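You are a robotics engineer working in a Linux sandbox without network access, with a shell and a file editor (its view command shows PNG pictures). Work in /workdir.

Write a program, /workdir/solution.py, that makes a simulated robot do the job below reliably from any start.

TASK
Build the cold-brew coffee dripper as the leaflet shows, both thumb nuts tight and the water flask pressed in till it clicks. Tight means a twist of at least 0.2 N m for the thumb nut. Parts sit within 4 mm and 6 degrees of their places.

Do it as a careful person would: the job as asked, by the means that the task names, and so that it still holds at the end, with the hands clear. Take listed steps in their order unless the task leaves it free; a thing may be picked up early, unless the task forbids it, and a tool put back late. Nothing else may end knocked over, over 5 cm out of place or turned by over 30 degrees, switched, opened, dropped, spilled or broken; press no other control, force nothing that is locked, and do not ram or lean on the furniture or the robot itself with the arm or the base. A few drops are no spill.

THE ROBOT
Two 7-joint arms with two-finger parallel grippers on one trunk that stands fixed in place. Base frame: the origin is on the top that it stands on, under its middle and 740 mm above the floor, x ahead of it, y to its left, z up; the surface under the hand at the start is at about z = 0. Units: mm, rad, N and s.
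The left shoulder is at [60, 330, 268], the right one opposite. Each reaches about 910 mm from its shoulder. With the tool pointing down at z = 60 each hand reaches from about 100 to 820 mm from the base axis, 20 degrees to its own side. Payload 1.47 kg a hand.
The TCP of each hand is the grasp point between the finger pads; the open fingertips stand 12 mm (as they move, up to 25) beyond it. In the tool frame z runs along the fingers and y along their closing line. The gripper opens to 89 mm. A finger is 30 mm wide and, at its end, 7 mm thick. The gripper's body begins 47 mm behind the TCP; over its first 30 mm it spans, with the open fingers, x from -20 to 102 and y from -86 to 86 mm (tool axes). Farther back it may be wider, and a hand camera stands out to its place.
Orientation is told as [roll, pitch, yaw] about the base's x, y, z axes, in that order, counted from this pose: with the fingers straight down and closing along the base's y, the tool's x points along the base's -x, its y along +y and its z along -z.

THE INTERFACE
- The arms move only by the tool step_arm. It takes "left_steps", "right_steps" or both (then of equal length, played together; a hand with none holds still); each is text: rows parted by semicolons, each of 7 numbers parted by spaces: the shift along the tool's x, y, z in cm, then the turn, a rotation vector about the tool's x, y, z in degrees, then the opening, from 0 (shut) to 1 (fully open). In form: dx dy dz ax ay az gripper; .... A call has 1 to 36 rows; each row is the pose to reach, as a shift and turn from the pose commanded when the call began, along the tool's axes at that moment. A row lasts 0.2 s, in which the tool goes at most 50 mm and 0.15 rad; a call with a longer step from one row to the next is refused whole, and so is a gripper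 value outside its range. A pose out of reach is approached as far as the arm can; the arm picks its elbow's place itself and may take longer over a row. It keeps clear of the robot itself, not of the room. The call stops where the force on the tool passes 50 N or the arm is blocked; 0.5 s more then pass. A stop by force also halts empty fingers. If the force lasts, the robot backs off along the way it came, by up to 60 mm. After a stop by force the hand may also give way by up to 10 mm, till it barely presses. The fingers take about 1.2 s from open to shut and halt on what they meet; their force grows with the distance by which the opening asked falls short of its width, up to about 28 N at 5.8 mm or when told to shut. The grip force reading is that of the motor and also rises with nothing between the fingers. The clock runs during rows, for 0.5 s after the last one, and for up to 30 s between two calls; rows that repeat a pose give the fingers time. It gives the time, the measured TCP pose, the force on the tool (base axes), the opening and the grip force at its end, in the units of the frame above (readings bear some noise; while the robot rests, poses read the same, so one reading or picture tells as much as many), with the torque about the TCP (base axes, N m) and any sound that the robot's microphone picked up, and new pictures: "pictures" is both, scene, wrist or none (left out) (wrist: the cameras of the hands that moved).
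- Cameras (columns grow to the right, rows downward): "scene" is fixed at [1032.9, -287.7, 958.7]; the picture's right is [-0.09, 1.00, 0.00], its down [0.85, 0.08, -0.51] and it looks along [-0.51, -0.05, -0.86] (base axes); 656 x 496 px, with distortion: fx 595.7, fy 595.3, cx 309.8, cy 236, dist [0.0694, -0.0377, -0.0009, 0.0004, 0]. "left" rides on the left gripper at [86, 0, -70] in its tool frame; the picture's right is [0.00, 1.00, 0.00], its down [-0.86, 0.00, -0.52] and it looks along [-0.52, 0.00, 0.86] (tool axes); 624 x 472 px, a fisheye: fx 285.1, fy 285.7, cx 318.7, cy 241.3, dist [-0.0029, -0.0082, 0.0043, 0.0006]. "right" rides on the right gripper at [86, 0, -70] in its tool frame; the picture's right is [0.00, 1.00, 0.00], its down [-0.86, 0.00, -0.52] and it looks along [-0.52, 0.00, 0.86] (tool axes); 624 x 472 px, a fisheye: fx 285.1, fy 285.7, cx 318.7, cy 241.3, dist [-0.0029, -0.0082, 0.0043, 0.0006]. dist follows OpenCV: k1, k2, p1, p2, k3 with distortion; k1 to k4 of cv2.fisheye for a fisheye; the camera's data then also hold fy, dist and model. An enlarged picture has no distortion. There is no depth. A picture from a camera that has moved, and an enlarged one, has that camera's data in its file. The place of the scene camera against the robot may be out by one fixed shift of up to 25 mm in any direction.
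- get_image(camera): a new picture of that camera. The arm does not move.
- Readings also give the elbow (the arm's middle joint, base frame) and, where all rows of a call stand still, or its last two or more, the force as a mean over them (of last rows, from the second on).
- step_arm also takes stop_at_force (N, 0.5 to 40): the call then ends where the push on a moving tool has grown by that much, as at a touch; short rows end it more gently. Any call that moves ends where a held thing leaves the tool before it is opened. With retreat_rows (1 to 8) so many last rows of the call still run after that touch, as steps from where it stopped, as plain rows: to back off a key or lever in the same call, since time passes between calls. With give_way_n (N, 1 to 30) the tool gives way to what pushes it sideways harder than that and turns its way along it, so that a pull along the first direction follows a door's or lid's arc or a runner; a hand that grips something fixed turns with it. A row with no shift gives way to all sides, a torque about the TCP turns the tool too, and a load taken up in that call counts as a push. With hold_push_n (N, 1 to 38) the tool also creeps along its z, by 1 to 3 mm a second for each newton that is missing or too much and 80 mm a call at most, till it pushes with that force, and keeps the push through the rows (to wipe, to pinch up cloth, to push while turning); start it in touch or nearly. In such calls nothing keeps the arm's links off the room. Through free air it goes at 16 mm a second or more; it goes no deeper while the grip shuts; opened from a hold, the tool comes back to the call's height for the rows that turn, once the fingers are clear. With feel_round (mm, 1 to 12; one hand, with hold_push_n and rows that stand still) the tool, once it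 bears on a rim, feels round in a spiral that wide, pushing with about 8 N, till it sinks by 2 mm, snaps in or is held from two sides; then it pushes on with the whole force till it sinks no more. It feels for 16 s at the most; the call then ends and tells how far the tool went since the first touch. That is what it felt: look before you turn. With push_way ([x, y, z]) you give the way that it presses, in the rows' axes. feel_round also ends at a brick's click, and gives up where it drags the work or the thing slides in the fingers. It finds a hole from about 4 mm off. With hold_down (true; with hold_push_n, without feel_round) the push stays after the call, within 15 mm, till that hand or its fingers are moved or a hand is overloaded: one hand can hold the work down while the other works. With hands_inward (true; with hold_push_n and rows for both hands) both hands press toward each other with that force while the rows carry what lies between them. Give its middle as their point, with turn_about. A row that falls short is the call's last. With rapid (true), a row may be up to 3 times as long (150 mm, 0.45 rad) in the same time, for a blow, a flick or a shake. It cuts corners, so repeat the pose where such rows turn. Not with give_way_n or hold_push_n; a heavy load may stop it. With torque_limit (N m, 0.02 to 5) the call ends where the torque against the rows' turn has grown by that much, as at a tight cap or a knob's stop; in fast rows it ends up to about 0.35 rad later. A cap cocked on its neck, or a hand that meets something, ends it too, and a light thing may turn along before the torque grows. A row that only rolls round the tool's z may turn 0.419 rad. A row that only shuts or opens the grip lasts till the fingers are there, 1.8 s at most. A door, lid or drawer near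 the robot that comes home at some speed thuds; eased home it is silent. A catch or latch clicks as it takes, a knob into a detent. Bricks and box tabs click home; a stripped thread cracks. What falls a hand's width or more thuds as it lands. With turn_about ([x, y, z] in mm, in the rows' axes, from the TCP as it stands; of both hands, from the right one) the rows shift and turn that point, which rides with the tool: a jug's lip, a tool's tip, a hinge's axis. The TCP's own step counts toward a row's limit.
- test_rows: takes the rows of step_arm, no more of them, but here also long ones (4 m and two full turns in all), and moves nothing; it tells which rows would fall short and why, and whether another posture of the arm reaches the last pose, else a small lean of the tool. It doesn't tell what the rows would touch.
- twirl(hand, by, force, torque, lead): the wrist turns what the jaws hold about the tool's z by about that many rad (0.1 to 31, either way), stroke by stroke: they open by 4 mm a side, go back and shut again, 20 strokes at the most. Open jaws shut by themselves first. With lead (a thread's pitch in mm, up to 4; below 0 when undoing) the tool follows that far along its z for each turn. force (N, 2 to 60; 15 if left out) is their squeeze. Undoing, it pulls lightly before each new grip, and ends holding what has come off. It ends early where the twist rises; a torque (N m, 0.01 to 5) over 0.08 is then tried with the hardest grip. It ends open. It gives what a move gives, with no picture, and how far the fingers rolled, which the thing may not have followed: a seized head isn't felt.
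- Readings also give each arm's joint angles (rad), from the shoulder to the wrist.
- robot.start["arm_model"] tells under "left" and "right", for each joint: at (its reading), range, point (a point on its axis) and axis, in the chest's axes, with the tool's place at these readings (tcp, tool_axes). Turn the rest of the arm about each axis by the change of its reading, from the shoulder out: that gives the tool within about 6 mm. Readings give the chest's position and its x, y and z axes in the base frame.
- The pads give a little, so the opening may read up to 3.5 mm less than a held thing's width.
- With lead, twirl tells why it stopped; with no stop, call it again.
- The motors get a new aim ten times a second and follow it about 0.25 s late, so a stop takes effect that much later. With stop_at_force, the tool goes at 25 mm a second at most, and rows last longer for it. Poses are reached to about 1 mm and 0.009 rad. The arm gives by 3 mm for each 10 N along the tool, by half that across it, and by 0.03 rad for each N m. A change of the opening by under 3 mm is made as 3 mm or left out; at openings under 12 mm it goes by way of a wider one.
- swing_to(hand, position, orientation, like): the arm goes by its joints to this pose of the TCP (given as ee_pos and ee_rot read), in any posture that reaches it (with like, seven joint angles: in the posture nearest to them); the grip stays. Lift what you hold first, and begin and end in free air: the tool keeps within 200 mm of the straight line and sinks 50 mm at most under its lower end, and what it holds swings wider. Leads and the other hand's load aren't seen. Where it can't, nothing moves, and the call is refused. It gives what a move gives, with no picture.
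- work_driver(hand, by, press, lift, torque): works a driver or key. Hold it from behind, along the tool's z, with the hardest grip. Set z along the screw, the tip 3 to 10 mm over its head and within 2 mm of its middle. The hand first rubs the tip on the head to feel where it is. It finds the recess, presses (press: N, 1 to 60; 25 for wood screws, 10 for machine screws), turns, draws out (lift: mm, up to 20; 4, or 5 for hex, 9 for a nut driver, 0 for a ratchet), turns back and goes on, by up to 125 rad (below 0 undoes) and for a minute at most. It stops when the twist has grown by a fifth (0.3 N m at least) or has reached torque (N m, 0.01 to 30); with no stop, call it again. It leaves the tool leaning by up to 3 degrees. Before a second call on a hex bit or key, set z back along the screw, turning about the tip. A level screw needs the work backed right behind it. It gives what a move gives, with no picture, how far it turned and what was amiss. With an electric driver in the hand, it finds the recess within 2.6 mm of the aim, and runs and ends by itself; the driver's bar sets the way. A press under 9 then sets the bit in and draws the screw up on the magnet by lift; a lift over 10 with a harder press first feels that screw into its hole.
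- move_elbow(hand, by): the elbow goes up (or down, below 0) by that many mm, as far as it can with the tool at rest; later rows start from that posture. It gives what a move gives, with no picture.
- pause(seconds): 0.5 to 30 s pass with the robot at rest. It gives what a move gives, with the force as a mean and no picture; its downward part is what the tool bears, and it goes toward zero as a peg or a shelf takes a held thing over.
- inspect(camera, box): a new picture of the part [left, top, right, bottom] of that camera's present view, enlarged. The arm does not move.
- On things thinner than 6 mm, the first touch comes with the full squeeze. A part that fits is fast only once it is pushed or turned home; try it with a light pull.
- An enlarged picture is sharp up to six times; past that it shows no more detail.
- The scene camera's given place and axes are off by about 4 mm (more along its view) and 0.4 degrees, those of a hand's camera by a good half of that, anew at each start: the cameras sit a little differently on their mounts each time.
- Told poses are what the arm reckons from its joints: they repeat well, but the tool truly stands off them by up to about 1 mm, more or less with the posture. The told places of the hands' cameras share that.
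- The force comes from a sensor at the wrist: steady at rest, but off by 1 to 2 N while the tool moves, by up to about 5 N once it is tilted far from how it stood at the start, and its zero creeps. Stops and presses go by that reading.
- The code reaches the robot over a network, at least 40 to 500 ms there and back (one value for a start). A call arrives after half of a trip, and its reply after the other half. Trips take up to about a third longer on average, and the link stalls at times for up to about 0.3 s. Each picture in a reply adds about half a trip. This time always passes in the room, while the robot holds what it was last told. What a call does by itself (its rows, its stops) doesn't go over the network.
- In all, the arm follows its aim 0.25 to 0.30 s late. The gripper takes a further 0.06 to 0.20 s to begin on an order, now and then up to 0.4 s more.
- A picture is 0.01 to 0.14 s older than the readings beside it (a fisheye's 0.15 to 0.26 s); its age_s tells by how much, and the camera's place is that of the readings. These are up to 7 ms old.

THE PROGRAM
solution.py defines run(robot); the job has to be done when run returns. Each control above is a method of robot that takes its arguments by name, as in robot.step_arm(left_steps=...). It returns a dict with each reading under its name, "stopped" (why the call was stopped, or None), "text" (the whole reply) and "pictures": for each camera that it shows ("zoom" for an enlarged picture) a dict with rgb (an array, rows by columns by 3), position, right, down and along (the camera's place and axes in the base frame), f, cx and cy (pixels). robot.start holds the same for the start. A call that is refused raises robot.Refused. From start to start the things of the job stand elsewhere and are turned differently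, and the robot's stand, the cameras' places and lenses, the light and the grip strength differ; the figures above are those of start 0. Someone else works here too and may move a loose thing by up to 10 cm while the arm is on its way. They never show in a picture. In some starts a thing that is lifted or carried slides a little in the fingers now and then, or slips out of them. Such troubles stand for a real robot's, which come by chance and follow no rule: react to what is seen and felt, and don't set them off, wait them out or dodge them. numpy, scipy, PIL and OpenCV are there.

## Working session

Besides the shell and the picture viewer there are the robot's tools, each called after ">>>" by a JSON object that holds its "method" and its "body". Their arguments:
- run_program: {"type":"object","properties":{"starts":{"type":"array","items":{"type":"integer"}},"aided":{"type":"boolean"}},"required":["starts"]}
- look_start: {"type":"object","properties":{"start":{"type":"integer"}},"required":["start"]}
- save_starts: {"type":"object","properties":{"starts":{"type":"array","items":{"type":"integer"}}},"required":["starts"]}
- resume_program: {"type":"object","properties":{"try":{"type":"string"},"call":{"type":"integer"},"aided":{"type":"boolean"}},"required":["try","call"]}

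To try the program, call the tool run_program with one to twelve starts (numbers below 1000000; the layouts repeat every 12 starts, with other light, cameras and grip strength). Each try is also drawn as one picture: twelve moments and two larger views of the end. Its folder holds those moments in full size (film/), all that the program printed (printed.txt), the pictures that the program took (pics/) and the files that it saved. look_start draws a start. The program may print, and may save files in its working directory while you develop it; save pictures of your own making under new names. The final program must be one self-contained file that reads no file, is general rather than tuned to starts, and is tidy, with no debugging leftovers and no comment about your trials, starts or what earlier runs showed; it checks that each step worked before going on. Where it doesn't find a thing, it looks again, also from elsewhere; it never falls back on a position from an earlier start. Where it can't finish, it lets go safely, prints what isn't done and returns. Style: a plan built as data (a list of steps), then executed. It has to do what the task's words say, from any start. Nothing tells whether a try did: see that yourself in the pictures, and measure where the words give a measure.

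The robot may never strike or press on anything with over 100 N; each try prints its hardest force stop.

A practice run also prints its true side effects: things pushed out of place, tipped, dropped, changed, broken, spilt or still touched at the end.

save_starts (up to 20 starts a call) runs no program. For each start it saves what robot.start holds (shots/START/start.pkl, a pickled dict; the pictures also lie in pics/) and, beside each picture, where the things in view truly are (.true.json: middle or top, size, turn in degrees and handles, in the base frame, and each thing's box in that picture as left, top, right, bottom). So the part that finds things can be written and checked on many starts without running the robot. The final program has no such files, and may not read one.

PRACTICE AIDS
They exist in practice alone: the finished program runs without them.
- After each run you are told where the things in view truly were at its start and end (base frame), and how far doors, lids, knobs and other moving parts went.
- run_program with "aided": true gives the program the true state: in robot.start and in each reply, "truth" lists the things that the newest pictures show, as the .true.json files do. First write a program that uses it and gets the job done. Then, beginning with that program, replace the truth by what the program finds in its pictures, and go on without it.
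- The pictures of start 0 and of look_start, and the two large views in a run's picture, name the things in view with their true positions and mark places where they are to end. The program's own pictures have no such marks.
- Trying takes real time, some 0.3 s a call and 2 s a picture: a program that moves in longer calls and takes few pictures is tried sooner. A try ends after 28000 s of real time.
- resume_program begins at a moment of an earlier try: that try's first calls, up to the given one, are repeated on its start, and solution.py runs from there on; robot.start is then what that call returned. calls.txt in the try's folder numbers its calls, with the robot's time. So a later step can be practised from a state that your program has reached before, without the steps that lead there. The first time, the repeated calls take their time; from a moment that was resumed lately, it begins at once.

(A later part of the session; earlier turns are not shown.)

```bash
cd /workdir; wc -l src/*; cat src/80_work.py
```

```text
    15 src/00_head.py
   318 src/10_geometry.py
   124 src/20_parts.py
   216 src/30_vision.py
   256 src/33_finding.py
   174 src/40_arm.py
   499 src/50_planning.py
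   202 src/60_rig.py
   355 src/70_scout.py
   521 src/80_work.py
    30 src/90_plan.py
  2710 total
# ---------------------------------------------------------------- handling


def differs(a, b, distance, angle):
    return np.any(np.array(apart(a, b)) > (distance, angle))


def has_slid(arm, grip):
    """Whether a held part lies markedly otherwise in the hand than in an earlier grip."""
    top = frame(Z * arm.held.kind.grip[1])
    return differs(arm.grip @ top, grip @ top, 5, 0.09)


def over(arm, seat, height):
    """The tool pose, nearest to the present one, that holds a part squarely at a height over its seat."""
    body = arm.held
    axes = turn_onto(body.pose[:3, 2], seat.pose[:3, 2]) @ body.pose[:3, :3]
    if body.kind.folds:
        axes = axes @ spin(2, wrap(body.kind.folds * yaw_of(axes.T @ seat.pose[:3, 0])) / body.kind.folds)
    return frame(seat.pose[:3, 3] + height * Z, axes) @ inverse(arm.grip)


def height_over(arm, seat):
    return arm.held.pose[2, 3] - seat.pose[2, 3]


class Hands:
    """Takes parts up and sets them down."""

    def __init__(self, rig, scout):
        self.rig, self.planner, self.scout = rig, rig.planner, scout
        self.origin = None      # the seat from which the held part was taken
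        self.taken = None       # the side and the tool pose with which it was taken

    def approach(self, body, visit):
        """Brings an open hand to a part, looking at that on the way; gives the arm."""
        arm, tool = self.rig.arms[visit.side], inverse(visit.grip)
        self.scout.prepare(arm)
        self.rig.withdraw(arm, visit.opening)
        with self.planner.venturing(arm.side, visit.pose):
            self.rig.swing(arm, visit.back_joints)
        for way, pace in ((35, 10), (0, 4)):
            view = self.rig.close_up(arm.side, around(body, 15))
            if body.home is None and not self.scout.track(view, body):
                raise Astray(body, "isn't where it was")
            if body.home is not None and not self.scout.track_dripper([view], body.middle):
                raise Astray(self.scout.one(PLINTH), "isn't where it was")
            goal = body.pose @ tool
            if differs(goal, visit.pose, 9, 0.2):
                raise Setback(f"the {body.kind.name} has moved")
            with self.planner.venturing(arm.side, visit.pose):
                self.rig.glide(arm, shifted(goal, -way * goal[:3, 2]), pace, stop_at_force=6)
        return arm

    def sees_in_hand(self, arm, view=None):
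        return self.scout.track_held(view or self.rig.close_up(arm.side, around(arm.held, 15)), arm)

    def look_in_hand(self, arm, view=None):
        if not self.sees_in_hand(arm, view):
            self.rig.settle()
            raise Astray(arm.held, "doesn't lie in the hand as it should")

    def pick(self, body, visit, entry=0.0):
        """Takes a part up, out of a guide as deep as entry; gives the arm."""
        arm = self.approach(body, visit)
        self.origin, self.taken = Seat(body.pose, entry), (arm.side, visit.pose)
        self.rig.open(arm, 0)
        if abs(arm.gap + 0.3 - body.kind.grip[2]) > 3:
            self.planner.barred.append(self.taken)
            self.rig.open(arm, visit.opening)
            raise Astray(body, "isn't between the fingers as it should be")
        arm.hold(body, arm.pose @ with_axis_across(inverse(arm.pose) @ body.pose, body.kind))
        lifts = [shifted(arm.pose, pose[:3, 3] - visit.pose[:3, 3]) for pose in visit.lifts]
        if self.rig.step(arm, lifts, stop_at_force=15)["stopped"]:
            self.rig.settle()
            raise Setback(f"the {body.kind.name} caught on something")
        self.look_in_hand(arm)
        return arm

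    def descend(self, arm, seat, gate):
        """Lowers a held part till it meets something, slowly at the gate and near its seat."""
        heights = [height_over(arm, seat)]
        while heights[-1] > -6:
            heights.append(heights[-1] - (4 if 8 < heights[-1] < gate - 4 else 1))
        self.rig.step(arm, [shifted(arm.pose, (height - heights[0]) * Z) for height in heights], stop_at_force=5)

    def release(self, arm, visit):
        """Opens the hand and takes it back along its axis."""
        arm.held = None
        self.rig.open(arm, visit.opening)
        self.rig.glide(arm, shifted(arm.pose, visit.backs[-1][:3, 3] - visit.pose[:3, 3]), 10, stop_at_force=8)

    def carry(self, arm, seats):
        """Takes a held part to above one of some seats; gives the visit there, or None if there is no way."""
        for _ in range(4):
            visit = self.planner.placing(arm.side, arm.held, seats, arm.grip)
            with contextlib.suppress(NoWay):
                if visit:
                    with self.planner.venturing(arm.side, visit.pose):
                        self.rig.swing(arm, visit.lift_joints)
                return visit
        return None

    def put_down(self, arm, seats):
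        """Sets a held part down in one of some seats; tells whether there was a way to."""
        body = arm.held
        visit = self.carry(arm, seats)
        if not visit:
            return False
        self.sees_in_hand(arm)
        seat = Seat(visit.pose @ visit.grip)
        self.rig.step(arm, straight(arm.pose, over(arm, seat, 8), 8), stop_at_force=5)
        self.descend(arm, seat, 0)
        self.release(arm, visit)
        if not self.scout.track(self.rig.close_up(arm.side, around(body, 15)), body):
            raise Astray(body, "didn't stay where it was put")
        return True

    def resting_places(self, body):
        """Groups of free seats for a part: upright if it can stand, and lying if it is round or long."""
        ways = (body.kind.stands, AXES, 0), (body.kind.folds != 2, spin(1, np.pi / 2), 2)
        return [self.planner.resting_places(body, attitude, lift) for suits, attitude, lift in ways if suits]

    def put_aside(self, arm):
        """Sets a held part down on a free spot, or else where it came from; at worst as it hangs in the hand."""
        self.rig.withdraw(arm)
        groups = self.resting_places(arm.held)
        askew = [self.planner.resting_places(arm.held, POINTING_DOWN @ arm.grip[:3, :3], lift) for lift in (2, 8, 16)]
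        if any(self.put_down(arm, seats) for seats in (groups[0], [self.origin], groups[-1], *askew)):
            self.planner.barred.append(self.taken)

    def stopovers(self, body, goal, axial):
        """The free seats from which a part can go on to a goal, and then those from which it can go to these."""
        free, goals = sum(self.resting_places(body), []), [goal]
        for axial in (axial, False):
            goals = [seat for seat in free if goals and self.planner.leads_on(body, seat, goals, axial)]
            free = [seat for seat in free if seat not in goals]
            yield goals

    def relay(self, body, entry, groups):
        """Takes a part to a seat of the first group that it can be taken to; tells whether there was one."""
        for seats in groups:
            visit = self.planner.transfer(body, seats, entry=entry)
            if visit:
                arm = self.pick(body, visit, entry)
                if not self.put_down(arm, seats):
                    raise Setback(f"there is no way to set the {body.kind.name} down")
                return True
        return False

    def hindrances(self, body, entry, others):
        """Those of some other parts that stand near a part, the nearest first, if it can be taken up but for them."""
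        distances = {other: gaps(around(other, 0), [body], 99).min() for other in others}
        near = sorted((other for other in others if distances[other] < 70), key=distances.get)
        seats = sum(self.resting_places(body), [])
        with self.planner.ignoring(near):
            return near if near and self.planner.transfer(body, seats, entry=entry) else []

    def draw_clear(self, body):
        """Draws a part that is hemmed in into the open, the fingertips pressed on it; tells whether there was a way."""
        way = self.planner.dragging(body)
        if not way:
            return False
        arm, shift = self.approach(body, way[0]), way[1]
        start = arm.pose
        if self.rig.step(arm, [shifted(start, -k * Z) for k in range(1, 15)], stop_at_force=3)["stopped"]:
            self.rig.step(arm, straight(arm.pose, shifted(arm.pose, shift), 4), hold_push_n=5)
        body.pose = shifted(body.pose, (arm.pose - start)[:3, 3] * [1, 1, 0])
        self.rig.glide(arm, shifted(arm.pose, 60 * Z), 10, stop_at_force=8)
        if not self.scout.examine(body):
            raise Astray(body, "didn't come along under the fingertips")
        return True


# ---------------------------------------------------------------- the steps


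@dataclass
class Survey:
    """Finds the board, the leaflet, the plinth and the loose parts."""
    kinds: tuple
    title = "find the parts"
    action = "survey"


@dataclass
class Fit:
    """Sets a part on its hosts, with its foot at a place in the frame of each."""
    part: str
    kind: Kind
    hosts: tuple
    place: tuple
    entry: float        # how far above its place the part begins to be guided
    gate: float         # how far above its place the guide gets tight
    rest: float = 0.0   # how far above its place it comes to rest by itself
    action = "install"

    @property
    def title(self):
        return f"set in the {self.part}"


@dataclass
class Tighten:
    """Turns a nut till it takes a twist (N m)."""
    part: str
    torque: float
    title: str
    action = "tighten"


@dataclass
class Press:
    """Presses a part down by its rim, harder each time (N), till it clicks."""
    part: str
    forces: tuple
    title: str
    action = "press"


ATTEMPTS = 20
STROKES = 25
THREAD_PITCH = 1.25
RIM_GAP = 49.0      # the opening at which both fingertips bear on the flask's rim


class Builder:
    """Carries out the steps of a plan."""

    def __init__(self, robot, plan):
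        self.plan, self.bodies = plan, []
        self.rig = Rig(robot, self.bodies)
        self.planner, self.scout = self.rig.planner, Searcher(self.rig)
        self.hands = Hands(self.rig, self.scout)
        self.mishaps = Setback, robot.Refused, ValueError, LookupError, ArithmeticError, cv2.error
        self.fits = {step.part: step for step in plan if isinstance(step, Fit)}
        self.parts = {}         # the bodies of the dripper, by name
        self.done = []          # steps
        self.astray = []        # bodies that have to be found again
        self.at_nut = None      # the visit of a hand that has set a nut on and is still round it

    def carry_out(self):
        """Works through the plan; gives the steps that aren't done."""
        setbacks, troubled = collections.Counter(), False
        while left := [step for step in self.plan if step not in self.done]:
            step = left[0]
            LOG.say("=====", step.title); LOG.save()  #DEV
            try:
                if troubled and self.parts:
                    self.recover(step)
                getattr(self, step.action)(step)
                self.done.append(step)
                self.planner.barred.clear()
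                troubled = False
            except self.mishaps as setback:
                print(f"{step.title}: {setback}")
                LOG.say("SETBACK", setback, "" if isinstance(setback, Setback) else traceback.format_exc())  #DEV
                if isinstance(setback, (Astray, Knock)) and self.parts:
                    body = setback.body if isinstance(setback, Astray) else self.parts["plinth"]
                    self.astray += [body] * (body not in self.astray)
                setbacks[step.title] += getattr(setback, "weight", 1)
                troubled, self.at_nut = True, None
                if setbacks[step.title] >= ATTEMPTS:
                    break
        self.stand_clear()
        return left

    def clear_hands(self):
        """Leaves both hands empty and out from among things."""
        for arm in self.rig.arms.values():
            if arm.held:
                self.rig.open(arm, 0)
                self.hands.put_aside(arm)
            if not arm.held and arm.opening == 0:
                self.rig.open(arm, min(FULL_GAP, arm.gap + 10))
            self.rig.withdraw(arm)

    def recover(self, step):
        """Puts down what is held, and finds again what has gone astray."""
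        for body in self.astray:
            unsupported = gaps(around(body, 0), self.planner.things(body)).min() > 8
            if unsupported and body in self.planner.things() and body.home is None:
                self.bodies.remove(body)
        self.clear_hands()
        for body in sorted(self.astray, key=lambda body: body.kind is not PLINTH):
            if body.kind is PLINTH:
                self.scout.seek_dripper()
            elif all(arm.held is not body for arm in self.rig.arms.values()):
                poses = [body.pose] if body in self.bodies else []
                self.bodies[:] = [other for other in self.bodies if other is not body]
                if isinstance(step, Fit) and step.kind is body.kind and not poses and self.depth(step, body, 60):
                    poses = [shifted(self.seat(step).pose, step.rest * Z)]
                self.scout.seek(body.kind, poses, body.middle)
            self.astray.remove(body)

    def stand_clear(self):
        for _ in range(3):
            with contextlib.suppress(*self.mishaps):
                self.clear_hands()
                for arm in self.rig.arms.values():
                    self.rig.park(arm)
                return

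    def survey(self, step):
        self.scout.survey(step.kinds)
        self.parts["plinth"] = self.scout.one(PLINTH)

    def seat(self, step):
        """Where a step's part belongs, by the latest that is known of its hosts."""
        gates = np.array([to_world(self.parts[host].pose, step.place + step.gate * Z) for host in step.hosts])
        along = gates[0] - gates[1] if len(gates) == 2 else self.parts["plinth"].pose[:3, 0]
        return Seat(frame(gates.mean(0) - step.gate * Z, spin(2, yaw_of(along))), step.entry)

    def loose(self):
        return [body for body in self.bodies if body.kind.grip and body.home is None]

    def depth(self, step, body, within=15):
        """How far a part that is at the place of a step has to be lifted to be free of it; 0 if it is elsewhere."""
        offset = body.pose[:3, 3] - self.seat(step).pose[:3, 3]
        return max(1, step.entry - offset[2]) if np.hypot(*offset[:2]) < within and offset[2] > -10 else 0

    def misfit(self, step, body, rest):
        """How far a part is from sitting in its place, or up to rest above it, as a share of what is allowed."""
        offset = body.pose[:3, 3] - self.seat(step).pose[:3, 3]
        offset[2] -= np.clip(offset[2], 0, rest)
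        LOG.say("   seated?", offset, np.degrees(body.tilt))  #DEV
        return max(np.hypot(*offset[:2]) / 3.2, abs(offset[2]) / 2.8, body.tilt / np.radians(min(5, 0.8 * step.entry)))

    def remedies(self, step, parts):
        """Tries one means after another to get at parts that lie wrong or are hemmed in; yields whether each served."""
        hands, others = self.hands, [body for body in self.loose() if body not in parts]
        for body in parts:
            yield hands.relay(body, self.depth(step, body), hands.stopovers(body, self.seat(step), step.kind is NUT))
        for body in parts:
            for other in hands.hindrances(body, self.depth(step, body), others):
                yield hands.relay(other, self.depth(step, other), hands.resting_places(other))
        for body in parts:
            yield not self.depth(step, body) and hands.draw_clear(body)

    def fetch(self, step):
        """Takes up a part in a grip that suits its seat."""
        for _ in range(4):
            parts = [body for body in self.loose() if body.kind is step.kind]
            for body in parts:
                entry = self.depth(step, body)
                visit = self.planner.transfer(body, [self.seat(step)], step.kind is NUT, entry)
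                if visit:
                    return self.hands.pick(body, visit, entry)
            LOG.say("RELAY")  #DEV
            if not any(self.remedies(step, parts)):
                break
        self.planner.barred.clear()
        raise Astray(parts[0], "can't be gripped where it seems to be")

    def line_up(self, arm, step, grip, height, plays):
        """Measures the held part and its seat in one picture, and holds it at a height over that.

        Plays are how far (mm) the dripper may be off. Tells whether it could, which it can't if the part has slid
        or meets something.
        """
        gate = self.seat(step).pose[:3, 3] + step.gate * Z
        view = self.rig.close_up(arm.side, np.vstack([around(arm.held, 10), gate + 35 * AXES, gate - 35 * AXES]))
        self.hands.look_in_hand(arm, view)
        if not self.scout.track_dripper([view], gate, plays) and plays is PLAYS:
            raise Astray(self.parts["plinth"], "isn't where it was")
        if has_slid(arm, grip):
            return False
        goal = over(arm, self.seat(step), height)
        LOG.say("   miss", (goal @ arm.grip - arm.held.pose)[:3, 3], "h", height_over(arm, self.seat(step)), "turn", np.degrees(apart(goal, arm.pose)[1]))  #DEV
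        if apart(goal, arm.pose)[1] < 0.012:
            goal = shifted(arm.pose, (goal @ arm.grip - arm.held.pose)[:3, 3])
        return not self.rig.step(arm, straight(arm.pose, goal, 5), stop_at_force=5)["stopped"]

    def sink(self, arm, step):
        """Lowers the held part into its seat, feeling round where it catches; tells whether it got there.

        Feeling can tip a part in the fingers, so that the hand sinks without it; a look tells that apart.
        A nut tips so easily that it isn't pushed on unless it has given way.
        """
        seat, grip, heights = self.seat(step), arm.grip, []
        for slack, push in ((min(2.5, step.entry / 5), 10), (3, 10), (3.3, 16), (3.6, None)):
            self.hands.descend(arm, seat, step.gate)
            if heights and (not self.hands.sees_in_hand(arm) or has_slid(arm, grip)):
                LOG.say("   TIPPED")  #DEV
                return False
            heights.append(height_over(arm, seat))
            LOG.say("   stop at", height_over(arm, seat), arm.force)  #DEV
            if heights[-1] < step.rest + slack:
                return True
            if not push or len(heights) > 2 and heights[-1] > max(heights[0], step.gate) - 3:
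                return False
            self.rig.step(arm, [arm.pose] * 2, hold_push_n=push, feel_round=3, push_way=(-arm.pose[2, :3]).tolist())
            if step.kind is NUT and height_over(arm, seat) > max(heights[-1] - 1, step.rest + 2.5):
                return False

    def insert(self, arm, step):
        """Takes the held part to its seat and into it; gives the visit of the hand."""
        for _ in range(3):
            grip = arm.grip
            visit = self.hands.carry(arm, [self.seat(step)])
            if not visit:
                break
            if step.kind.folds == 2:
                self.rig.glide(arm, shifted(arm.pose, 55 * unit(arm.held.pose[:3, 1] * np.sign(
                    arm.held.pose[:3, 1] @ (SHOULDER[arm.side] - arm.pose[:3, 3])))))
            self.rig.sounds = ""
            stages = (step.entry + 15, PLAYS), (step.gate + 5, (0.5, 1.2)), (step.gate + 3, (0.2,))
            if all(self.line_up(arm, step, grip, *stage) for stage in stages) and self.sink(arm, step):
                return visit
            rise = step.entry + 30 - height_over(arm, self.seat(step))
            if rise > 0:
                self.rig.glide(arm, shifted(arm.pose, rise * Z), 5, stop_at_force=25)
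        raise Astray(arm.held, "doesn't go in")

    def verify(self, arm, step, body, rest):
        """Makes sure that a part that has been let go of sits at a height over its place.

        One picture does where it leaves no doubt, unless the seat is so shallow that the part could perch on its rim.
        """
        view = self.rig.close_up(arm.side, around(body, 25))
        self.scout.track_dripper([view], body.middle)
        if self.scout.track(view, body) and self.misfit(step, body, rest) < 0.75 and step.entry > 5:
            return
        views = self.scout.examine(body)
        if not views:
            raise Astray(body, "isn't in its place")
        self.scout.track_dripper(views, body.middle)
        if self.misfit(step, body, rest) > 1:
            raise Setback(f"the {step.part} doesn't sit right")

    def install(self, step):
        body = next((body for body in self.loose() if body.kind is step.kind and self.depth(step, body)
                     and self.misfit(step, body, step.rest) < 1), None)
        if not body:
            arm = next((arm for arm in self.rig.arms.values() if arm.held), None) or self.fetch(step)
            body, visit = arm.held, self.insert(arm, step)
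            if step.kind is NUT and np.hypot(*arm.grip[:2, 3]) < 1.5 and angle_between(arm.grip[:3, 2], -Z) < 0.06:
                self.at_nut, arm.held = visit, None
            else:
                self.hands.release(arm, visit)
                self.verify(arm, step, body, step.rest)
        self.adopt(step, body, step.rest)
        if not self.at_nut:
            self.scout.move_dripper(self.parts["plinth"].pose)

    def adopt(self, step, body, rest):
        """Makes a part one with the dripper, at a height over its place."""
        hosts = [self.parts[host].home for host in step.hosts]
        body.home = frame(np.mean([to_world(home, step.place) for home in hosts], 0) + rest * Z)
        body.pose = shifted(self.seat(step).pose, rest * Z)
        self.parts[step.part] = body

    def reach(self, body, tool):
        """The visit of a hand to a part of the dripper, with the tool at a pose in the part's frame."""
        for side in SIDES:
            visit = self.planner.placing(side, body, [Seat(body.pose, 30)], inverse(tool))
            if visit:
                return visit
        self.planner.barred.clear()
        raise Setback(f"no hand gets to the {body.kind.name}")

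    def run_down(self, arm, torque, place):
        """Turns the nut between the fingers down, stroke by stroke; tells whether it took the twist.

        The strokes are short enough to keep the elbow up off the dripper. Between them, the open hand goes to a
        place on the nut's axis and rolls back.
        """
        for _ in range(STROKES):
            stopped = self.rig.call("twirl", hand=arm.side, by=max(0.1, free_roll(arm, 1)), force=15, torque=torque,
                                    lead=THREAD_PITCH)["stopped"]
            if stopped:
                return "torque asked for" in stopped
            arm.opening = arm.gap
            goal = frame(place, turn_onto(arm.pose[:3, 2], -Z) @ arm.pose[:3, :3])
            self.rig.step(arm, straight(arm.pose, goal, 2), stop_at_force=6)
            angles = np.linspace(0, -free_roll(arm, -1), 14)
            self.rig.step(arm, [arm.pose @ frame(axes=spin(2, angle)) for angle in angles])
        return False

    def tighten(self, step):
        nut, fit_step, visit = self.parts[step.part], self.fits[step.part], self.at_nut
        tool = next(tool for _, axial, tool in grips(NUT) if axial)
        if not visit:
            visit = self.reach(nut, tool)
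            self.hands.approach(nut, visit)
        arm, self.at_nut = self.rig.arms[visit.side], None
        tight = self.run_down(arm, step.torque, to_world(self.seat(fit_step).pose, tool[:3, 3]))
        self.hands.release(arm, visit)
        self.adopt(fit_step, nut, 0)
        nut.home = None
        try:
            self.verify(arm, fit_step, nut, 0)
        except Setback as setback:
            height = nut.pose[2, 3] - self.seat(fit_step).pose[2, 3]
            if isinstance(setback, Astray) or not self.depth(fit_step, nut, 4):
                self.done.remove(fit_step)
            else:
                self.adopt(fit_step, nut, height)
            raise
        self.adopt(fit_step, nut, 0)
        if not tight:
            raise Setback(f"the {step.part} didn't take the twist")

    def press(self, step):
        body = self.parts[step.part]
        visit = self.reach(body, frame(Z * (body.shape.box[1, 2] + fingertip(RIM_GAP) + 5), POINTING_DOWN))
        visit.opening = RIM_GAP
        arm = self.hands.approach(body, visit)
        start = arm.pose
        for force in step.forces:
            way = int(arm.pose[2, 3] - start[2, 3]) + 23
            self.rig.step(arm, [shifted(arm.pose, -k * Z) for k in range(1, way)],
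                          **({"stop_at_force": force} if force <= 40 else {}))
            if clicked := any(sound in self.rig.sounds for sound in ("snap", "click")):
                break
        self.rig.glide(arm, shifted(start, 55 * Z), 10)
        if not clicked:
            raise Setback(f"the {step.part} didn't click")
        self.adopt(self.fits[step.part], body, 0)
```

```bash
cd /workdir; cat src/50_planning.py
```

```text
# ---------------------------------------------------------------- planning of motions

ROOMY = 20.0        # clearance (mm) at which a hand may swing
SNUG = 1.5          # least clearance of a hand on a straight way
DROOPY = 0.64       # droop of the elbow beyond which the robot may swing to another posture than the one asked for
PAD_SPOTS = [(0, 0), (6, 0), (-6, 0), (11.5, 0), (-11.5, 0), (0, 6), (0, 13), (0, 21)]     # aside, and from the tip
ROBOT = [Body(MAST, frame()), *(Body(STAND, frame(SHOULDER[side] * [1, 1, 0])) for side in SIDES)]
BERTHS = [Body(BERTH, stand.pose) for stand in ROBOT[1:]]


def hand_gaps(poses, gap, bodies, stride=1):
    """Clearance of the hand at each tool pose; a stride makes it rough and quick. A berth needs less margin."""
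    model = hand(gap)
    points = carried(poses, model.points[::stride])
    return np.min(np.minimum(gaps(points, bodies) - model.radii[::stride], 4 * gaps(points, BERTHS)), -1)


def load_gaps(poses, kind, grip, bodies):
    """Clearance of a held part at each tool pose."""
    return gaps(carried(np.asarray(poses) @ grip, kind.shape.skin(9)), bodies).min(-1)


def ball_gaps(middles, radii, others, other_radii):
    squares = (np.sum(middles ** 2, -1)[..., :, None] + np.sum(others ** 2, -1)[..., None, :]
               - 2 * middles @ others.swapaxes(-1, -2))
    return np.min(np.sqrt(np.abs(squares)) - radii[:, None] - other_radii, (-1, -2))


def whole_arm(side, joints):
    """Middles and radii of balls that fill an arm with its hand."""
    balls = np.concatenate([arm_balls(side, joints), carried(tool_pose(side, joints), HAND_BALLS)], -2)
    return balls, np.concatenate([BALL_RADII, HAND_BALL_RADII])


@dataclass
class Visit:
    """How a hand comes to a part at rest and leaves it: empty along its own axis, laden upwards."""
    side: str
    pose: np.ndarray            # the tool at the part
    grip: np.ndarray            # the part in the tool frame
    opening: float
    backs: np.ndarray           # the tool along the empty way
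    lifts: np.ndarray           # the tool along the laden way
    back_joints: np.ndarray
    lift_joints: np.ndarray
    cost: float


@dataclass(eq=False)
class Seat:
    """Where a part is to rest, and how far above that it enters what guides it."""
    pose: np.ndarray
    entry: float = 0.0
    cost: float = 0.0


def closes_freely(kind, tool):
    """Whether a hand, with the tool at a pose in a part's frame, meets that with the faces of its pads alone."""
    return (kind.shape.distance(to_world(tool, hand(kind.grip[2]).coarse)).min() > 7
            and kind.shape.distance(to_world(tool, hand(kind.grip[2] + 6).fine)).min() > 2.3)


@functools.cache
def grips(kind):
    """Ways to hold a part, as (cost, whether the tool is on its axis, the tool in its frame), the best first."""
    low, high, width = kind.grip
    heights, step = np.arange(low + 0.25, high, 0.5), (high - low) ** 1.3 / 22
    found = []
    for lean in np.radians(kind.leans):
        axes, options = spin(1, lean) @ POINTING_DOWN, []
        for (aside, depth), height in itertools.product(PAD_SPOTS, np.arange(low - 6, high + 6, step)):
            tool = frame(Z * height - axes @ [aside, 0, fingertip(width) - depth], axes)
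            x, _, z = to_local(tool, heights[:, None] * Z).T - np.array([[0], [0], [fingertip(width)]])
            pressed = (np.abs(x) < PAD_HALF_WIDTH - 2.5) & (z < -0.5) & (z > 2 - PAD_LENGTH)
            length, axial = pressed.sum() * 0.5, lean == aside == 0
            end_on = kind.clarity < 1 and angle_between(to_world(tool, HAND_CAMERA) - kind.shape.middle, Z) < 0.45
            if length >= 3 + (high - low) / 6 and (axial or kind.folds != 2):
                options.append((1.8 * max(0, 1 - length / min(27, high - low - 2)) + 0.04 * abs(x[pressed].mean())
                                + 0.03 * max(0, 5 + z[pressed].mean()) + 0.004 * (high - heights[pressed].mean())
                                - 0.003 * z[pressed].mean() + 0.5 * np.arcsin(np.sin(lean)) ** 2 + 0.6 * (lean > 0)
                                + 2 * end_on, axial, tool))
        kept = []
        for cost, axial, tool in sorted(options, key=lambda option: option[0]):
            if all(np.linalg.norm(tool - other) > 0.9 * step for _, _, other in kept) and closes_freely(kind, tool):
                kept.append((cost, axial, tool))
        found += kept
    return sorted(found, key=lambda grip: grip[0])


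def turns_about_axis(kind, free):
    """Turns of a hand about a part's axis; free says whether the pads may take another spot of the part."""
    if kind.folds == 2 and free:
        angles = np.radians([side + skew for side in (0, 180) for skew in (0, -20, 20, -30, 30, -38, 38)])
    else:
        angles = np.linspace(0, 2 * np.pi, kind.folds or 24, endpoint=False)
    return np.array([frame(axes=spin(2, angle)) for angle in angles])


class Planner:
    """Finds ways for the arms among the bodies of the room."""

    def __init__(self, bodies, arms):
        self.bodies, self.arms = bodies, arms
        self.random = np.random.default_rng(0)
        self.remembered = {}
        self.barred = []                        # (side, tool pose) that is not to be tried again
        self.shunned = [Body(FENCE, frame())]   # room in which something may stand

    def one(self, kind):
        return next(body for body in self.bodies if body.kind is kind)

    def things(self, *ignored):
        held = [arm.held for arm in self.arms.values()]
        return [body for body in self.bodies + ROBOT if body not in ignored and body not in held]

    def obstacles(self, *ignored):
        return self.things(*ignored) + self.shunned

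    @contextlib.contextmanager
    def shunning(self, kind, pose):
        self.shunned.append(Body(kind, pose))
        try:
            yield
        finally:
            self.shunned.pop()

    @contextlib.contextmanager
    def ignoring(self, bodies):
        everything, self.bodies[:] = list(self.bodies), [body for body in self.bodies if body not in bodies]
        try:
            yield
        finally:
            self.bodies[:] = everything

    @contextlib.contextmanager
    def venturing(self, side, pose):
        """Bars a tool pose if what is tried for it fails."""
        self.barred.append((side, pose))
        yield
        self.barred[:] = [entry for entry in self.barred if entry[1] is not pose]

    def arm_gaps(self, side, joints, parked=True):
        """Clearance of an arm's links from the room, from the other arm (parked or as it is) and from itself."""
        balls, radii = whole_arm(side, joints)
        idle = self.arms[OTHER[side]]
        things = [body for body in self.obstacles() if body not in ROBOT]
        count = len(BALL_RADII)
        return np.min([
            np.min(gaps(balls[..., :count, :], things, 135) - BALL_RADII - BALL_BULGES, -1),
            np.min(gaps(balls[..., FOREARM_BALLS:count, :], ROBOT, 75) - BALL_RADII[FOREARM_BALLS:], -1) - 8,
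            ball_gaps(balls, radii, *whole_arm(idle.side, idle.rest if parked else idle.joints)) - 45,
            ball_gaps(balls[..., WRIST_BALLS:, :], radii[WRIST_BALLS:],
                      balls[..., :FOREARM_BALLS, :], radii[:FOREARM_BALLS]) - 8,
            ball_gaps(balls[..., count:, :], radii[count:],
                      balls[..., FOREARM_BALLS:WRIST_BALLS, :], radii[FOREARM_BALLS:WRIST_BALLS])], 0)

    def efforts(self, side, pose):
        """The postures that reach a pose, and what each costs."""
        options = postures(side, pose)
        costs = (0.4 * strain(side, options) + 90 * np.maximum(0, droop(side, options) - DROOPY + 0.07) ** 2
                 + np.abs(options - self.arms[side].joints) @ JOINT_LEVERS / 3500)
        return options[costs < 4.5], costs[costs < 4.5]

    def least_efforts(self, side, poses):
        """About the least that reaching each pose costs."""
        least = []
        for pose, key in zip(poses, np.round(poses * [9, 9, 9, 0.04]).astype(int)):
            key = side, key.tobytes(), self.arms[side].joints.tobytes()
            if key not in self.remembered:
                self.remembered[key] = self.efforts(side, pose)[1].min(initial=99) if pose[2, 2] < 0.3 else 99
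            least.append(self.remembered[key])
        return np.array(least)

    def good_postures(self, side, pose, count=3):
        """A few unlike postures that reach a pose with the links clear, as (cost, joints)."""
        options, costs = self.efforts(side, pose)
        if not len(options) or any(side == other and np.all(np.array(apart(pose, barred)) < (25, 0.2))
                                   for other, barred in self.barred):
            return []
        room = self.arm_gaps(side, options)
        costs = np.where(room > 0, costs + 0.02 * np.maximum(0, 25 - room), np.inf)
        chosen = []
        while len(chosen) < count and np.isfinite(costs.min()):
            best = np.argmin(costs)
            chosen.append((costs[best], options[best]))
            costs[np.abs(options - options[best]).max(1) < 0.5] = np.inf
        return chosen

    def visit(self, side, body, seat, tool, budget):
        """The visit of a hand, at tool in the part's frame, to a part in its seat; None if there is none in budget."""
        kind, pose, grip = body.kind, seat.pose @ tool, inverse(tool)
        width, others = kind.grip[2], self.obstacles(body)
        shut = hand_gaps(pose, width, others)
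        if shut < SNUG:
            return None
        openings = np.minimum(width + np.array([26, 16, 9, 5]), FULL_GAP)
        room = np.array([hand_gaps(pose, opening, others) for opening in openings])
        costs = tightness(np.minimum(room, shut)) + [0, 0.1, 0.4, 1.2]
        opening, cost = openings[np.argmin(costs)], costs.min() + seat.cost
        options = self.good_postures(side, pose) if cost < budget else []
        if not options or cost + options[0][0] > budget:
            return None

        backs = np.array([shifted(pose, -pose[:3, 2] * way) for way in np.arange(10, 181, 10)])
        room = hand_gaps(backs, opening, others)
        own = hand_gaps(backs, opening, [Body(kind, seat.pose)])
        backs = way_out(backs, np.minimum(room, own + 1), np.minimum(room, own), 5)
        if backs is None:
            return None
        for slant in (0, 1):
            rises = np.arange(10, seat.entry + 141, 10)
            lifts = np.array([shifted(pose, Z * rise - slant * max(0, rise - seat.entry - 20) * pose[:3, 2])
                              for rise in rises])
            room, load = hand_gaps(lifts, width, others), load_gaps(lifts, kind, grip, others)
            guided = rises < seat.entry + 8
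            lifts = way_out(lifts, np.where(guided, room, np.minimum(room, load + 2)), np.minimum(room, load),
                            int(seat.entry + 45) // 10)
            if lifts is None:
                continue
            for effort, joints in options:
                ways = [follow(side, joints, [*way[2::3], way[-1]]) for way in (backs, lifts)]
                if cost + effort < budget and all(way is not None and self.arm_gaps(side, way).min() > 0
                                                  and joint_room(way).min() > 0.12 for way in ways):
                    return Visit(side, pose, grip, opening, backs, lifts, ways[0][-1], ways[1][-1],
                                 cost + effort + 0.3 * slant)
        return None

    def prospects(self, side, body, seats, tools, budget):
        """The pairs of a seat and a pose of the tool on a part that may be within budget, as (least cost, pair)."""
        pairs = list(itertools.product(seats, tools))
        poses = (np.array([seat.pose for seat in seats])[:, None] @ tools).reshape(-1, 4, 4)
        least = self.least_efforts(side, poses) + np.repeat([seat.cost for seat in seats], len(tools))
        cheap = np.flatnonzero(least < budget)
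        if len(cheap):
            least[cheap] += tightness(hand_gaps(poses[cheap], body.kind.grip[2], self.obstacles(body), 7))
        return [(least[k], pairs[k]) for k in np.argsort(least) if least[k] < budget]

    def best_visit(self, side, body, prospects, budget):
        best = None
        for least, (seat, tool) in prospects:
            visit = self.visit(side, body, seat, tool, budget) if least < budget else None
            if visit:
                best, budget = visit, visit.cost - 0.15
        return best

    def placing(self, side, body, seats, grip, budget=9.0):
        """The best way to set a part down that is held with this grip."""
        tools = turns_about_axis(body.kind, False) @ inverse(grip)
        return self.best_visit(side, body, self.prospects(side, body, seats, tools, budget), budget)

    def transfers(self, body, seats, axial, entry, budget):
        """Better and better ways to take a part up, out of a guide as deep as entry, to set it in one of the seats."""
        for (cost, on_axis, tool), side in itertools.product(grips(body.kind), SIDES):
            tools, spent = turns_about_axis(body.kind, True) @ tool, cost + self.arms[side].reluctance
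            for choice in tools[:, None] if body.kind.folds == 2 else [tools]:
                if (axial and not on_axis) or spent > budget - 0.4 or not closes_freely(body.kind, choice[0]):
                    continue
                picks = self.prospects(side, body, [Seat(body.pose, entry)], choice, budget - spent)
                places = picks and self.prospects(side, body, seats, turns_about_axis(body.kind, False) @ choice[0],
                                                  budget - spent - picks[0][0])
                place = places and self.best_visit(side, body, places, budget - spent - picks[0][0])
                pick = place and self.best_visit(side, body, picks, budget - spent - place.cost)
                if pick:
                    budget = spent + pick.cost + place.cost - 0.2
                    yield pick

    def transfer(self, body, seats, axial=False, entry=0.0):
        self.remembered = {}
        return [None, *self.transfers(body, seats, axial, entry, 8)][-1] if seats else None

    def leads_on(self, body, seat, goals, axial):
        """Whether a part could be taken from a seat to one of the goals."""
        pose, body.pose = body.pose, seat.pose
        try:
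            return any(self.transfers(body, goals, axial, 0, 7))
        finally:
            body.pose = pose

    def resting_places(self, body, attitude, lift):
        """Seats over free spots of the board, lift mm clear of it, for a part that has an attitude but for its yaw."""
        grid = itertools.product(range(-300, 301, 20), range(-110, 111, 20), [BOARD_TOP])
        spots = to_world(self.one(BOARD).pose, list(grid))
        standing = [other for other in self.obstacles(body) if other.kind not in (BOARD, TABLE)]
        room = np.min([gaps(spots + Z * z, standing, 110) for z in (5, 60, 130)], 0)
        merits = room - np.abs(np.linalg.norm(spots - SHOULDER["right"] * [1, 1, 0], axis=1) - 450) / 8
        seats = []
        for _ in range(3):
            spot = spots[np.argmax(merits)]
            merits[np.linalg.norm(spots - spot, axis=1) < 120] = -np.inf
            for yaw in np.arange(0, 2 * np.pi, np.pi / 2 if attitude[2, 2] < 1 or body.kind.folds else 7):
                axes = spin(2, yaw) @ attitude
                lowest = ((body.shape.corners - body.shape.middle) @ axes[2]).min()
                seats.append(Seat(frame(spot - axes @ body.shape.middle + (lift - lowest) * Z, axes)))
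        return seats

    def overhang(self, points):
        """How far points lie beyond the edge of the board."""
        return np.max(np.abs(to_local(self.one(BOARD).pose, points)[..., :2]) - BOARD.shape.box[1, :2], -1)

    def slides(self, body):
        """The level shifts that take a part into more room, and not off the board, the best first."""
        skin, things = to_world(body.pose, body.shape.skin(9)) + 2 * Z, self.things(body)
        standing = [other for other in things if other.kind not in (BOARD, TABLE, FIXTURES)]
        rooms = []
        for bearing, length in itertools.product(np.radians(range(0, 360, 15)), (30, 60)):
            shift = length * heading(bearing)
            room = gaps(skin + np.linspace(0, shift, 7)[:, None], things).min(1)
            if room.min() > min(0, room[0]) - 1 and self.overhang(body.middle + shift) < max(
                    -20, self.overhang(body.middle)):
                rooms.append((gaps(skin + shift, standing, 99).min(), shift))
        least = gaps(skin, standing, 99).min() + 10
        return [shift for room, shift in sorted(rooms, key=merit_of, reverse=True) if room > least]

    def dragging(self, body):
        """A visit of the fingertips to just over a part, and the shift by which they can draw it clear; or None.

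        On a shelf they stand either side of its hole; on other parts they are shut.
        """
        gap, yaws = (66.0, (-90, 90)) if body.kind.folds == 2 else (0.0, range(0, 360, 15))
        tools = []
        for yaw in np.radians(yaws) + yaw_of(body.pose[:3, 0]):
            poses = np.array([frame(body.middle + Z * rise, spin(2, yaw) @ POINTING_DOWN) for rise in range(150)])
            tools.append(inverse(body.pose) @ poses[np.argmax(hand_gaps(poses, gap, [body]) > 6)])
        for side in SIDES:
            visit = self.best_visit(side, body, self.prospects(side, body, [Seat(body.pose, 40)], tools, 9), 9)
            for shift in self.slides(body) if visit else ():
                poses = np.array([shifted(visit.pose, way) for way in (0 * Z, shift / 2, shift, shift + 60 * Z)])
                joints = follow(side, visit.back_joints, poses)
                if (joints is not None and self.arm_gaps(side, joints).min() > 0
                        and hand_gaps(poses, gap, self.obstacles(body)).min() > SNUG):
                    visit.opening = gap
                    return visit, shift
        return None

    def swing_gaps(self, arm, joints):
        """Clearance of an arm, its hand and its load in each posture."""
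        poses, others = tool_pose(arm.side, joints), self.obstacles()
        room = hand_gaps(poses, arm.gap, others, 3) - 1
        if arm.held:
            room = np.minimum(room, load_gaps(poses, arm.held.kind, arm.grip, others))
        return np.minimum(room, self.arm_gaps(arm.side, joints, False) + ROOMY - 2)

    def retreat(self, arm, gap):
        """The tool poses along the roomiest straight way on which a hand gets room to swing, and to open to a gap."""
        others, back, ways = self.obstacles(), -arm.pose[:3, 2], []
        for direction in (Z, unit(Z + back), back):
            poses = np.array([shifted(arm.pose, direction * way) for way in np.arange(0, 201, 10)])
            room = np.minimum(hand_gaps(poses, arm.gap, others), np.maximum(hand_gaps(poses, gap, others), 0))
            if arm.held:
                room = np.minimum(room, load_gaps(poses, arm.held.kind, arm.grip, others))
            room = np.minimum(room, ROOMY)
            while len(poses) > 1 and follow(arm.side, arm.joints, poses) is None:
                poses, room = poses[:-2], room[:-2]
            count = np.argmax(room) + 1
            ways.append((10 * room.max() + 5 * np.minimum(room[:count], 0).sum() + np.sum(room[:count] - ROOMY) / 20,
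                         poses[1:count]))
        return max(ways, key=lambda way: way[0])[1]

    def risks(self, arm, joints):
        """For each posture, how far (mm) a load is held beyond the edge of the board, and how far the elbow droops."""
        overhang = np.zeros(len(joints))
        if arm.held:
            overhang = self.overhang(carried(tool_pose(arm.side, joints) @ arm.grip, arm.held.shape.middle[None])[:, 0])
        return np.column_stack([overhang, droop(arm.side, joints)])

    def can_swing(self, arm, start, end, margin, bounds):
        """Whether the way is clear by a margin, but for its very ends, when all joints turn evenly along it."""
        path = np.linspace(start, end, int(np.abs(end - start) @ JOINT_LEVERS / (margin + 5)) + 3)
        if np.any(self.risks(arm, path) > bounds):
            return False
        room = self.swing_gaps(arm, path)
        eased = margin / 7 * np.arange(len(path)) - 3
        return np.all(room > np.minimum(np.minimum(room[0] + eased, room[-1] + eased[::-1]), margin))

    def waypoints(self, arm, goal):
        """Batches of postures through which a way to a goal may lead, the likeliest first."""
        for spread in (0, 0.05, 0.25, 0.25, 0.5, 0.5, 0.8, 0.8):
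            shares = np.tile([0, 1, 0.5], 18 if spread else 6)[:, None] * np.ones(7)
            if spread:
                shares[::2] = self.random.integers(2, size=shares[::2].shape)
            raised = np.resize([amount * turn for turn in RAISES for amount in np.repeat([0.18, 0.4, 0.7], 3)],
                               shares.shape)
            yield arm.joints + shares * (goal - arm.joints) + raised + self.random.normal(0, spread, shares.shape)
            if not spread:
                yield np.array([*escapes(arm.side, arm.joints), *escapes(arm.side, goal), *arm.trail, arm.rest])

    def route(self, arm, goal, direct, margin):
        """Postures through which the arm can swing to the goal with as little risk as it can, or None."""
        bounds = np.maximum(self.risks(arm, [arm.joints, goal]).max(0) + [10, 0.03], [-15, DROOPY])
        for leeway in ((0, 0), (0, 0.15), (np.inf, 0.15), (np.inf, np.inf)):
            if route := self.route_within(arm, goal, direct, margin, bounds + leeway):
                leeway[1] and LOG.say("LEEWAY", leeway, arm.held and arm.held.kind.name)  #DEV
                return route
        return None

    def route_within(self, arm, goal, direct, margin, bounds):
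        nodes = [arm.joints, goal]
        blocked, free = set() if direct else {(0, 1)}, set()
        for extra in self.waypoints(arm, goal):
            extra = extra[(joint_room(extra).min(1) > 0.2) & (strain(arm.side, extra) < 9)]
            if len(extra):
                clear = (self.swing_gaps(arm, extra) > margin + 3) & np.all(self.risks(arm, extra) < bounds, 1)
                nodes += list(extra[clear])
            lengths = np.abs(np.array(nodes)[:, None] - nodes) @ JOINT_LEVERS + 150
            for _ in range(40):
                for pair in blocked:
                    lengths[pair] = np.inf
                before = csgraph.dijkstra(lengths, indices=0, return_predecessors=True)[1]
                if before[1] < 0:
                    break
                path = [1]
                while path[0]:
                    path.insert(0, before[path[0]])
                for a, b in zip(path, path[1:]):
                    if (a, b) not in free and not self.can_swing(arm, nodes[a], nodes[b], margin, bounds):
                        blocked.add((a, b))
                        break
                    free.add((a, b))
                else:
                    return [nodes[k] for k in path[1:]]
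        return None

    def vantage(self, arm, point, distance, rise, bearing, ignored=()):
        """The posture from which the hand's camera sees a point as nearly as it can from the wished direction."""
        options = []
        for farther, steeper, aside, roll in itertools.product((0, 50, 110), (0, 0.25, -0.25),
                                                               np.radians(range(-180, 180, 30)), (0, -0.8, 0.8)):
            toward = heading(bearing + aside, min(rise + steeper, 1.5))
            options.append((farther / 110 + 2.5 * angle_between(toward, heading(bearing, rise)) + 0.5 * abs(roll),
                            point + (distance + farther) * toward,
                            spin(2, bearing + aside + np.pi) @ spin(1, min(rise + steeper, 1.5) - np.pi / 2)
                            @ spin(2, roll) @ spin(1, GAZE) @ POINTING_DOWN))
        best, budget = None, np.inf
        for cost, eye, axes in sorted(options, key=lambda option: option[0]):
            if cost > budget:
                break
            pose = frame(eye - axes @ arm.mount[:3, 3], axes)
            if (hand_gaps(pose, arm.gap, self.obstacles()) < ROOMY + 3
                    or gaps(np.linspace(eye, point, 40)[:-3], self.things(*ignored)).min() < 0):
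                continue
            for effort, joints in self.good_postures(arm.side, pose, 1):
                if cost + effort < budget:
                    best, budget = joints, cost + effort
        return best


def escapes(side, joints):
    """Postures on straight ways up and back from a posture."""
    pose = tool_pose(side, joints)
    for direction in (Z, -pose[:3, 2], unit(Z - pose[:3, 2])):
        path = [joints]
        for way in range(50, 301, 50):
            path = follow(side, path[-1], [shifted(pose, way * direction)])
            if path is None:
                break
            yield path[-1]


def legs(arm, start, end, bend):
    """Postures on an even turn of the joints, so close that the tool goes nearly straight from each to the next.

    With a load, it also turns nearly evenly, and where the elbow droops, no joint turns far; bend is the share of the
    usual tolerance that is allowed.
    """
    path = np.linspace(start, end, 9)
    poses = tool_pose(arm.side, path)
    distance, angle = np.max([apart(pose, blend(poses[0], poses[-1], k / 8)) for k, pose in enumerate(poses)], 0)
    sink = poses[[0, -1], 2, 3].min() - poses[:, 2, 3].min()
    turn = np.abs(end - start).max() * (droop(arm.side, end) > 0.45)
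    if max(distance / 170, sink / 35, turn / 0.9, angle / 0.05 if arm.held else 0) < bend:
        return [end]
    return legs(arm, start, path[4], bend) + legs(arm, path[4], end, bend)


def free_roll(arm, sense):
    """How far (rad) a hand can roll one way about its axis before its wrist nears its end or its elbow sinks."""
    side, joints = arm.side, arm.joints
    pose, most = tool_pose(side, joints), max(droop(side, joints), DROOPY)
    for angle in np.arange(0, 4.5, 0.2):
        path = follow(side, joints, [pose @ frame(axes=spin(2, sense * (angle + 0.2)))])
        if path is None or sense * JOINT_SIGN[side][6] * path[0, 6] > 2.4 or droop(side, path[0]) > most:
            break
        joints = path[0]
    return float(angle)


def tightness(room):
    return np.where(room < SNUG, np.inf, 0.02 * np.maximum(0, 15 - room) + 0.25 * np.maximum(0, 4.5 - room))


def way_out(poses, passing, ending, least):
    """The first poses of a straight way: at least so many, none too tight, and up to one that has room to swing."""
    blocked = np.flatnonzero(passing < SNUG)
    ending = np.minimum(ending, ROOMY)[:blocked[0] if len(blocked) else None]
    if len(ending) <= least or ending[least:].max() < 9:
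        return None
    return poses[:least + np.argmax(ending[least:]) + 1]
```

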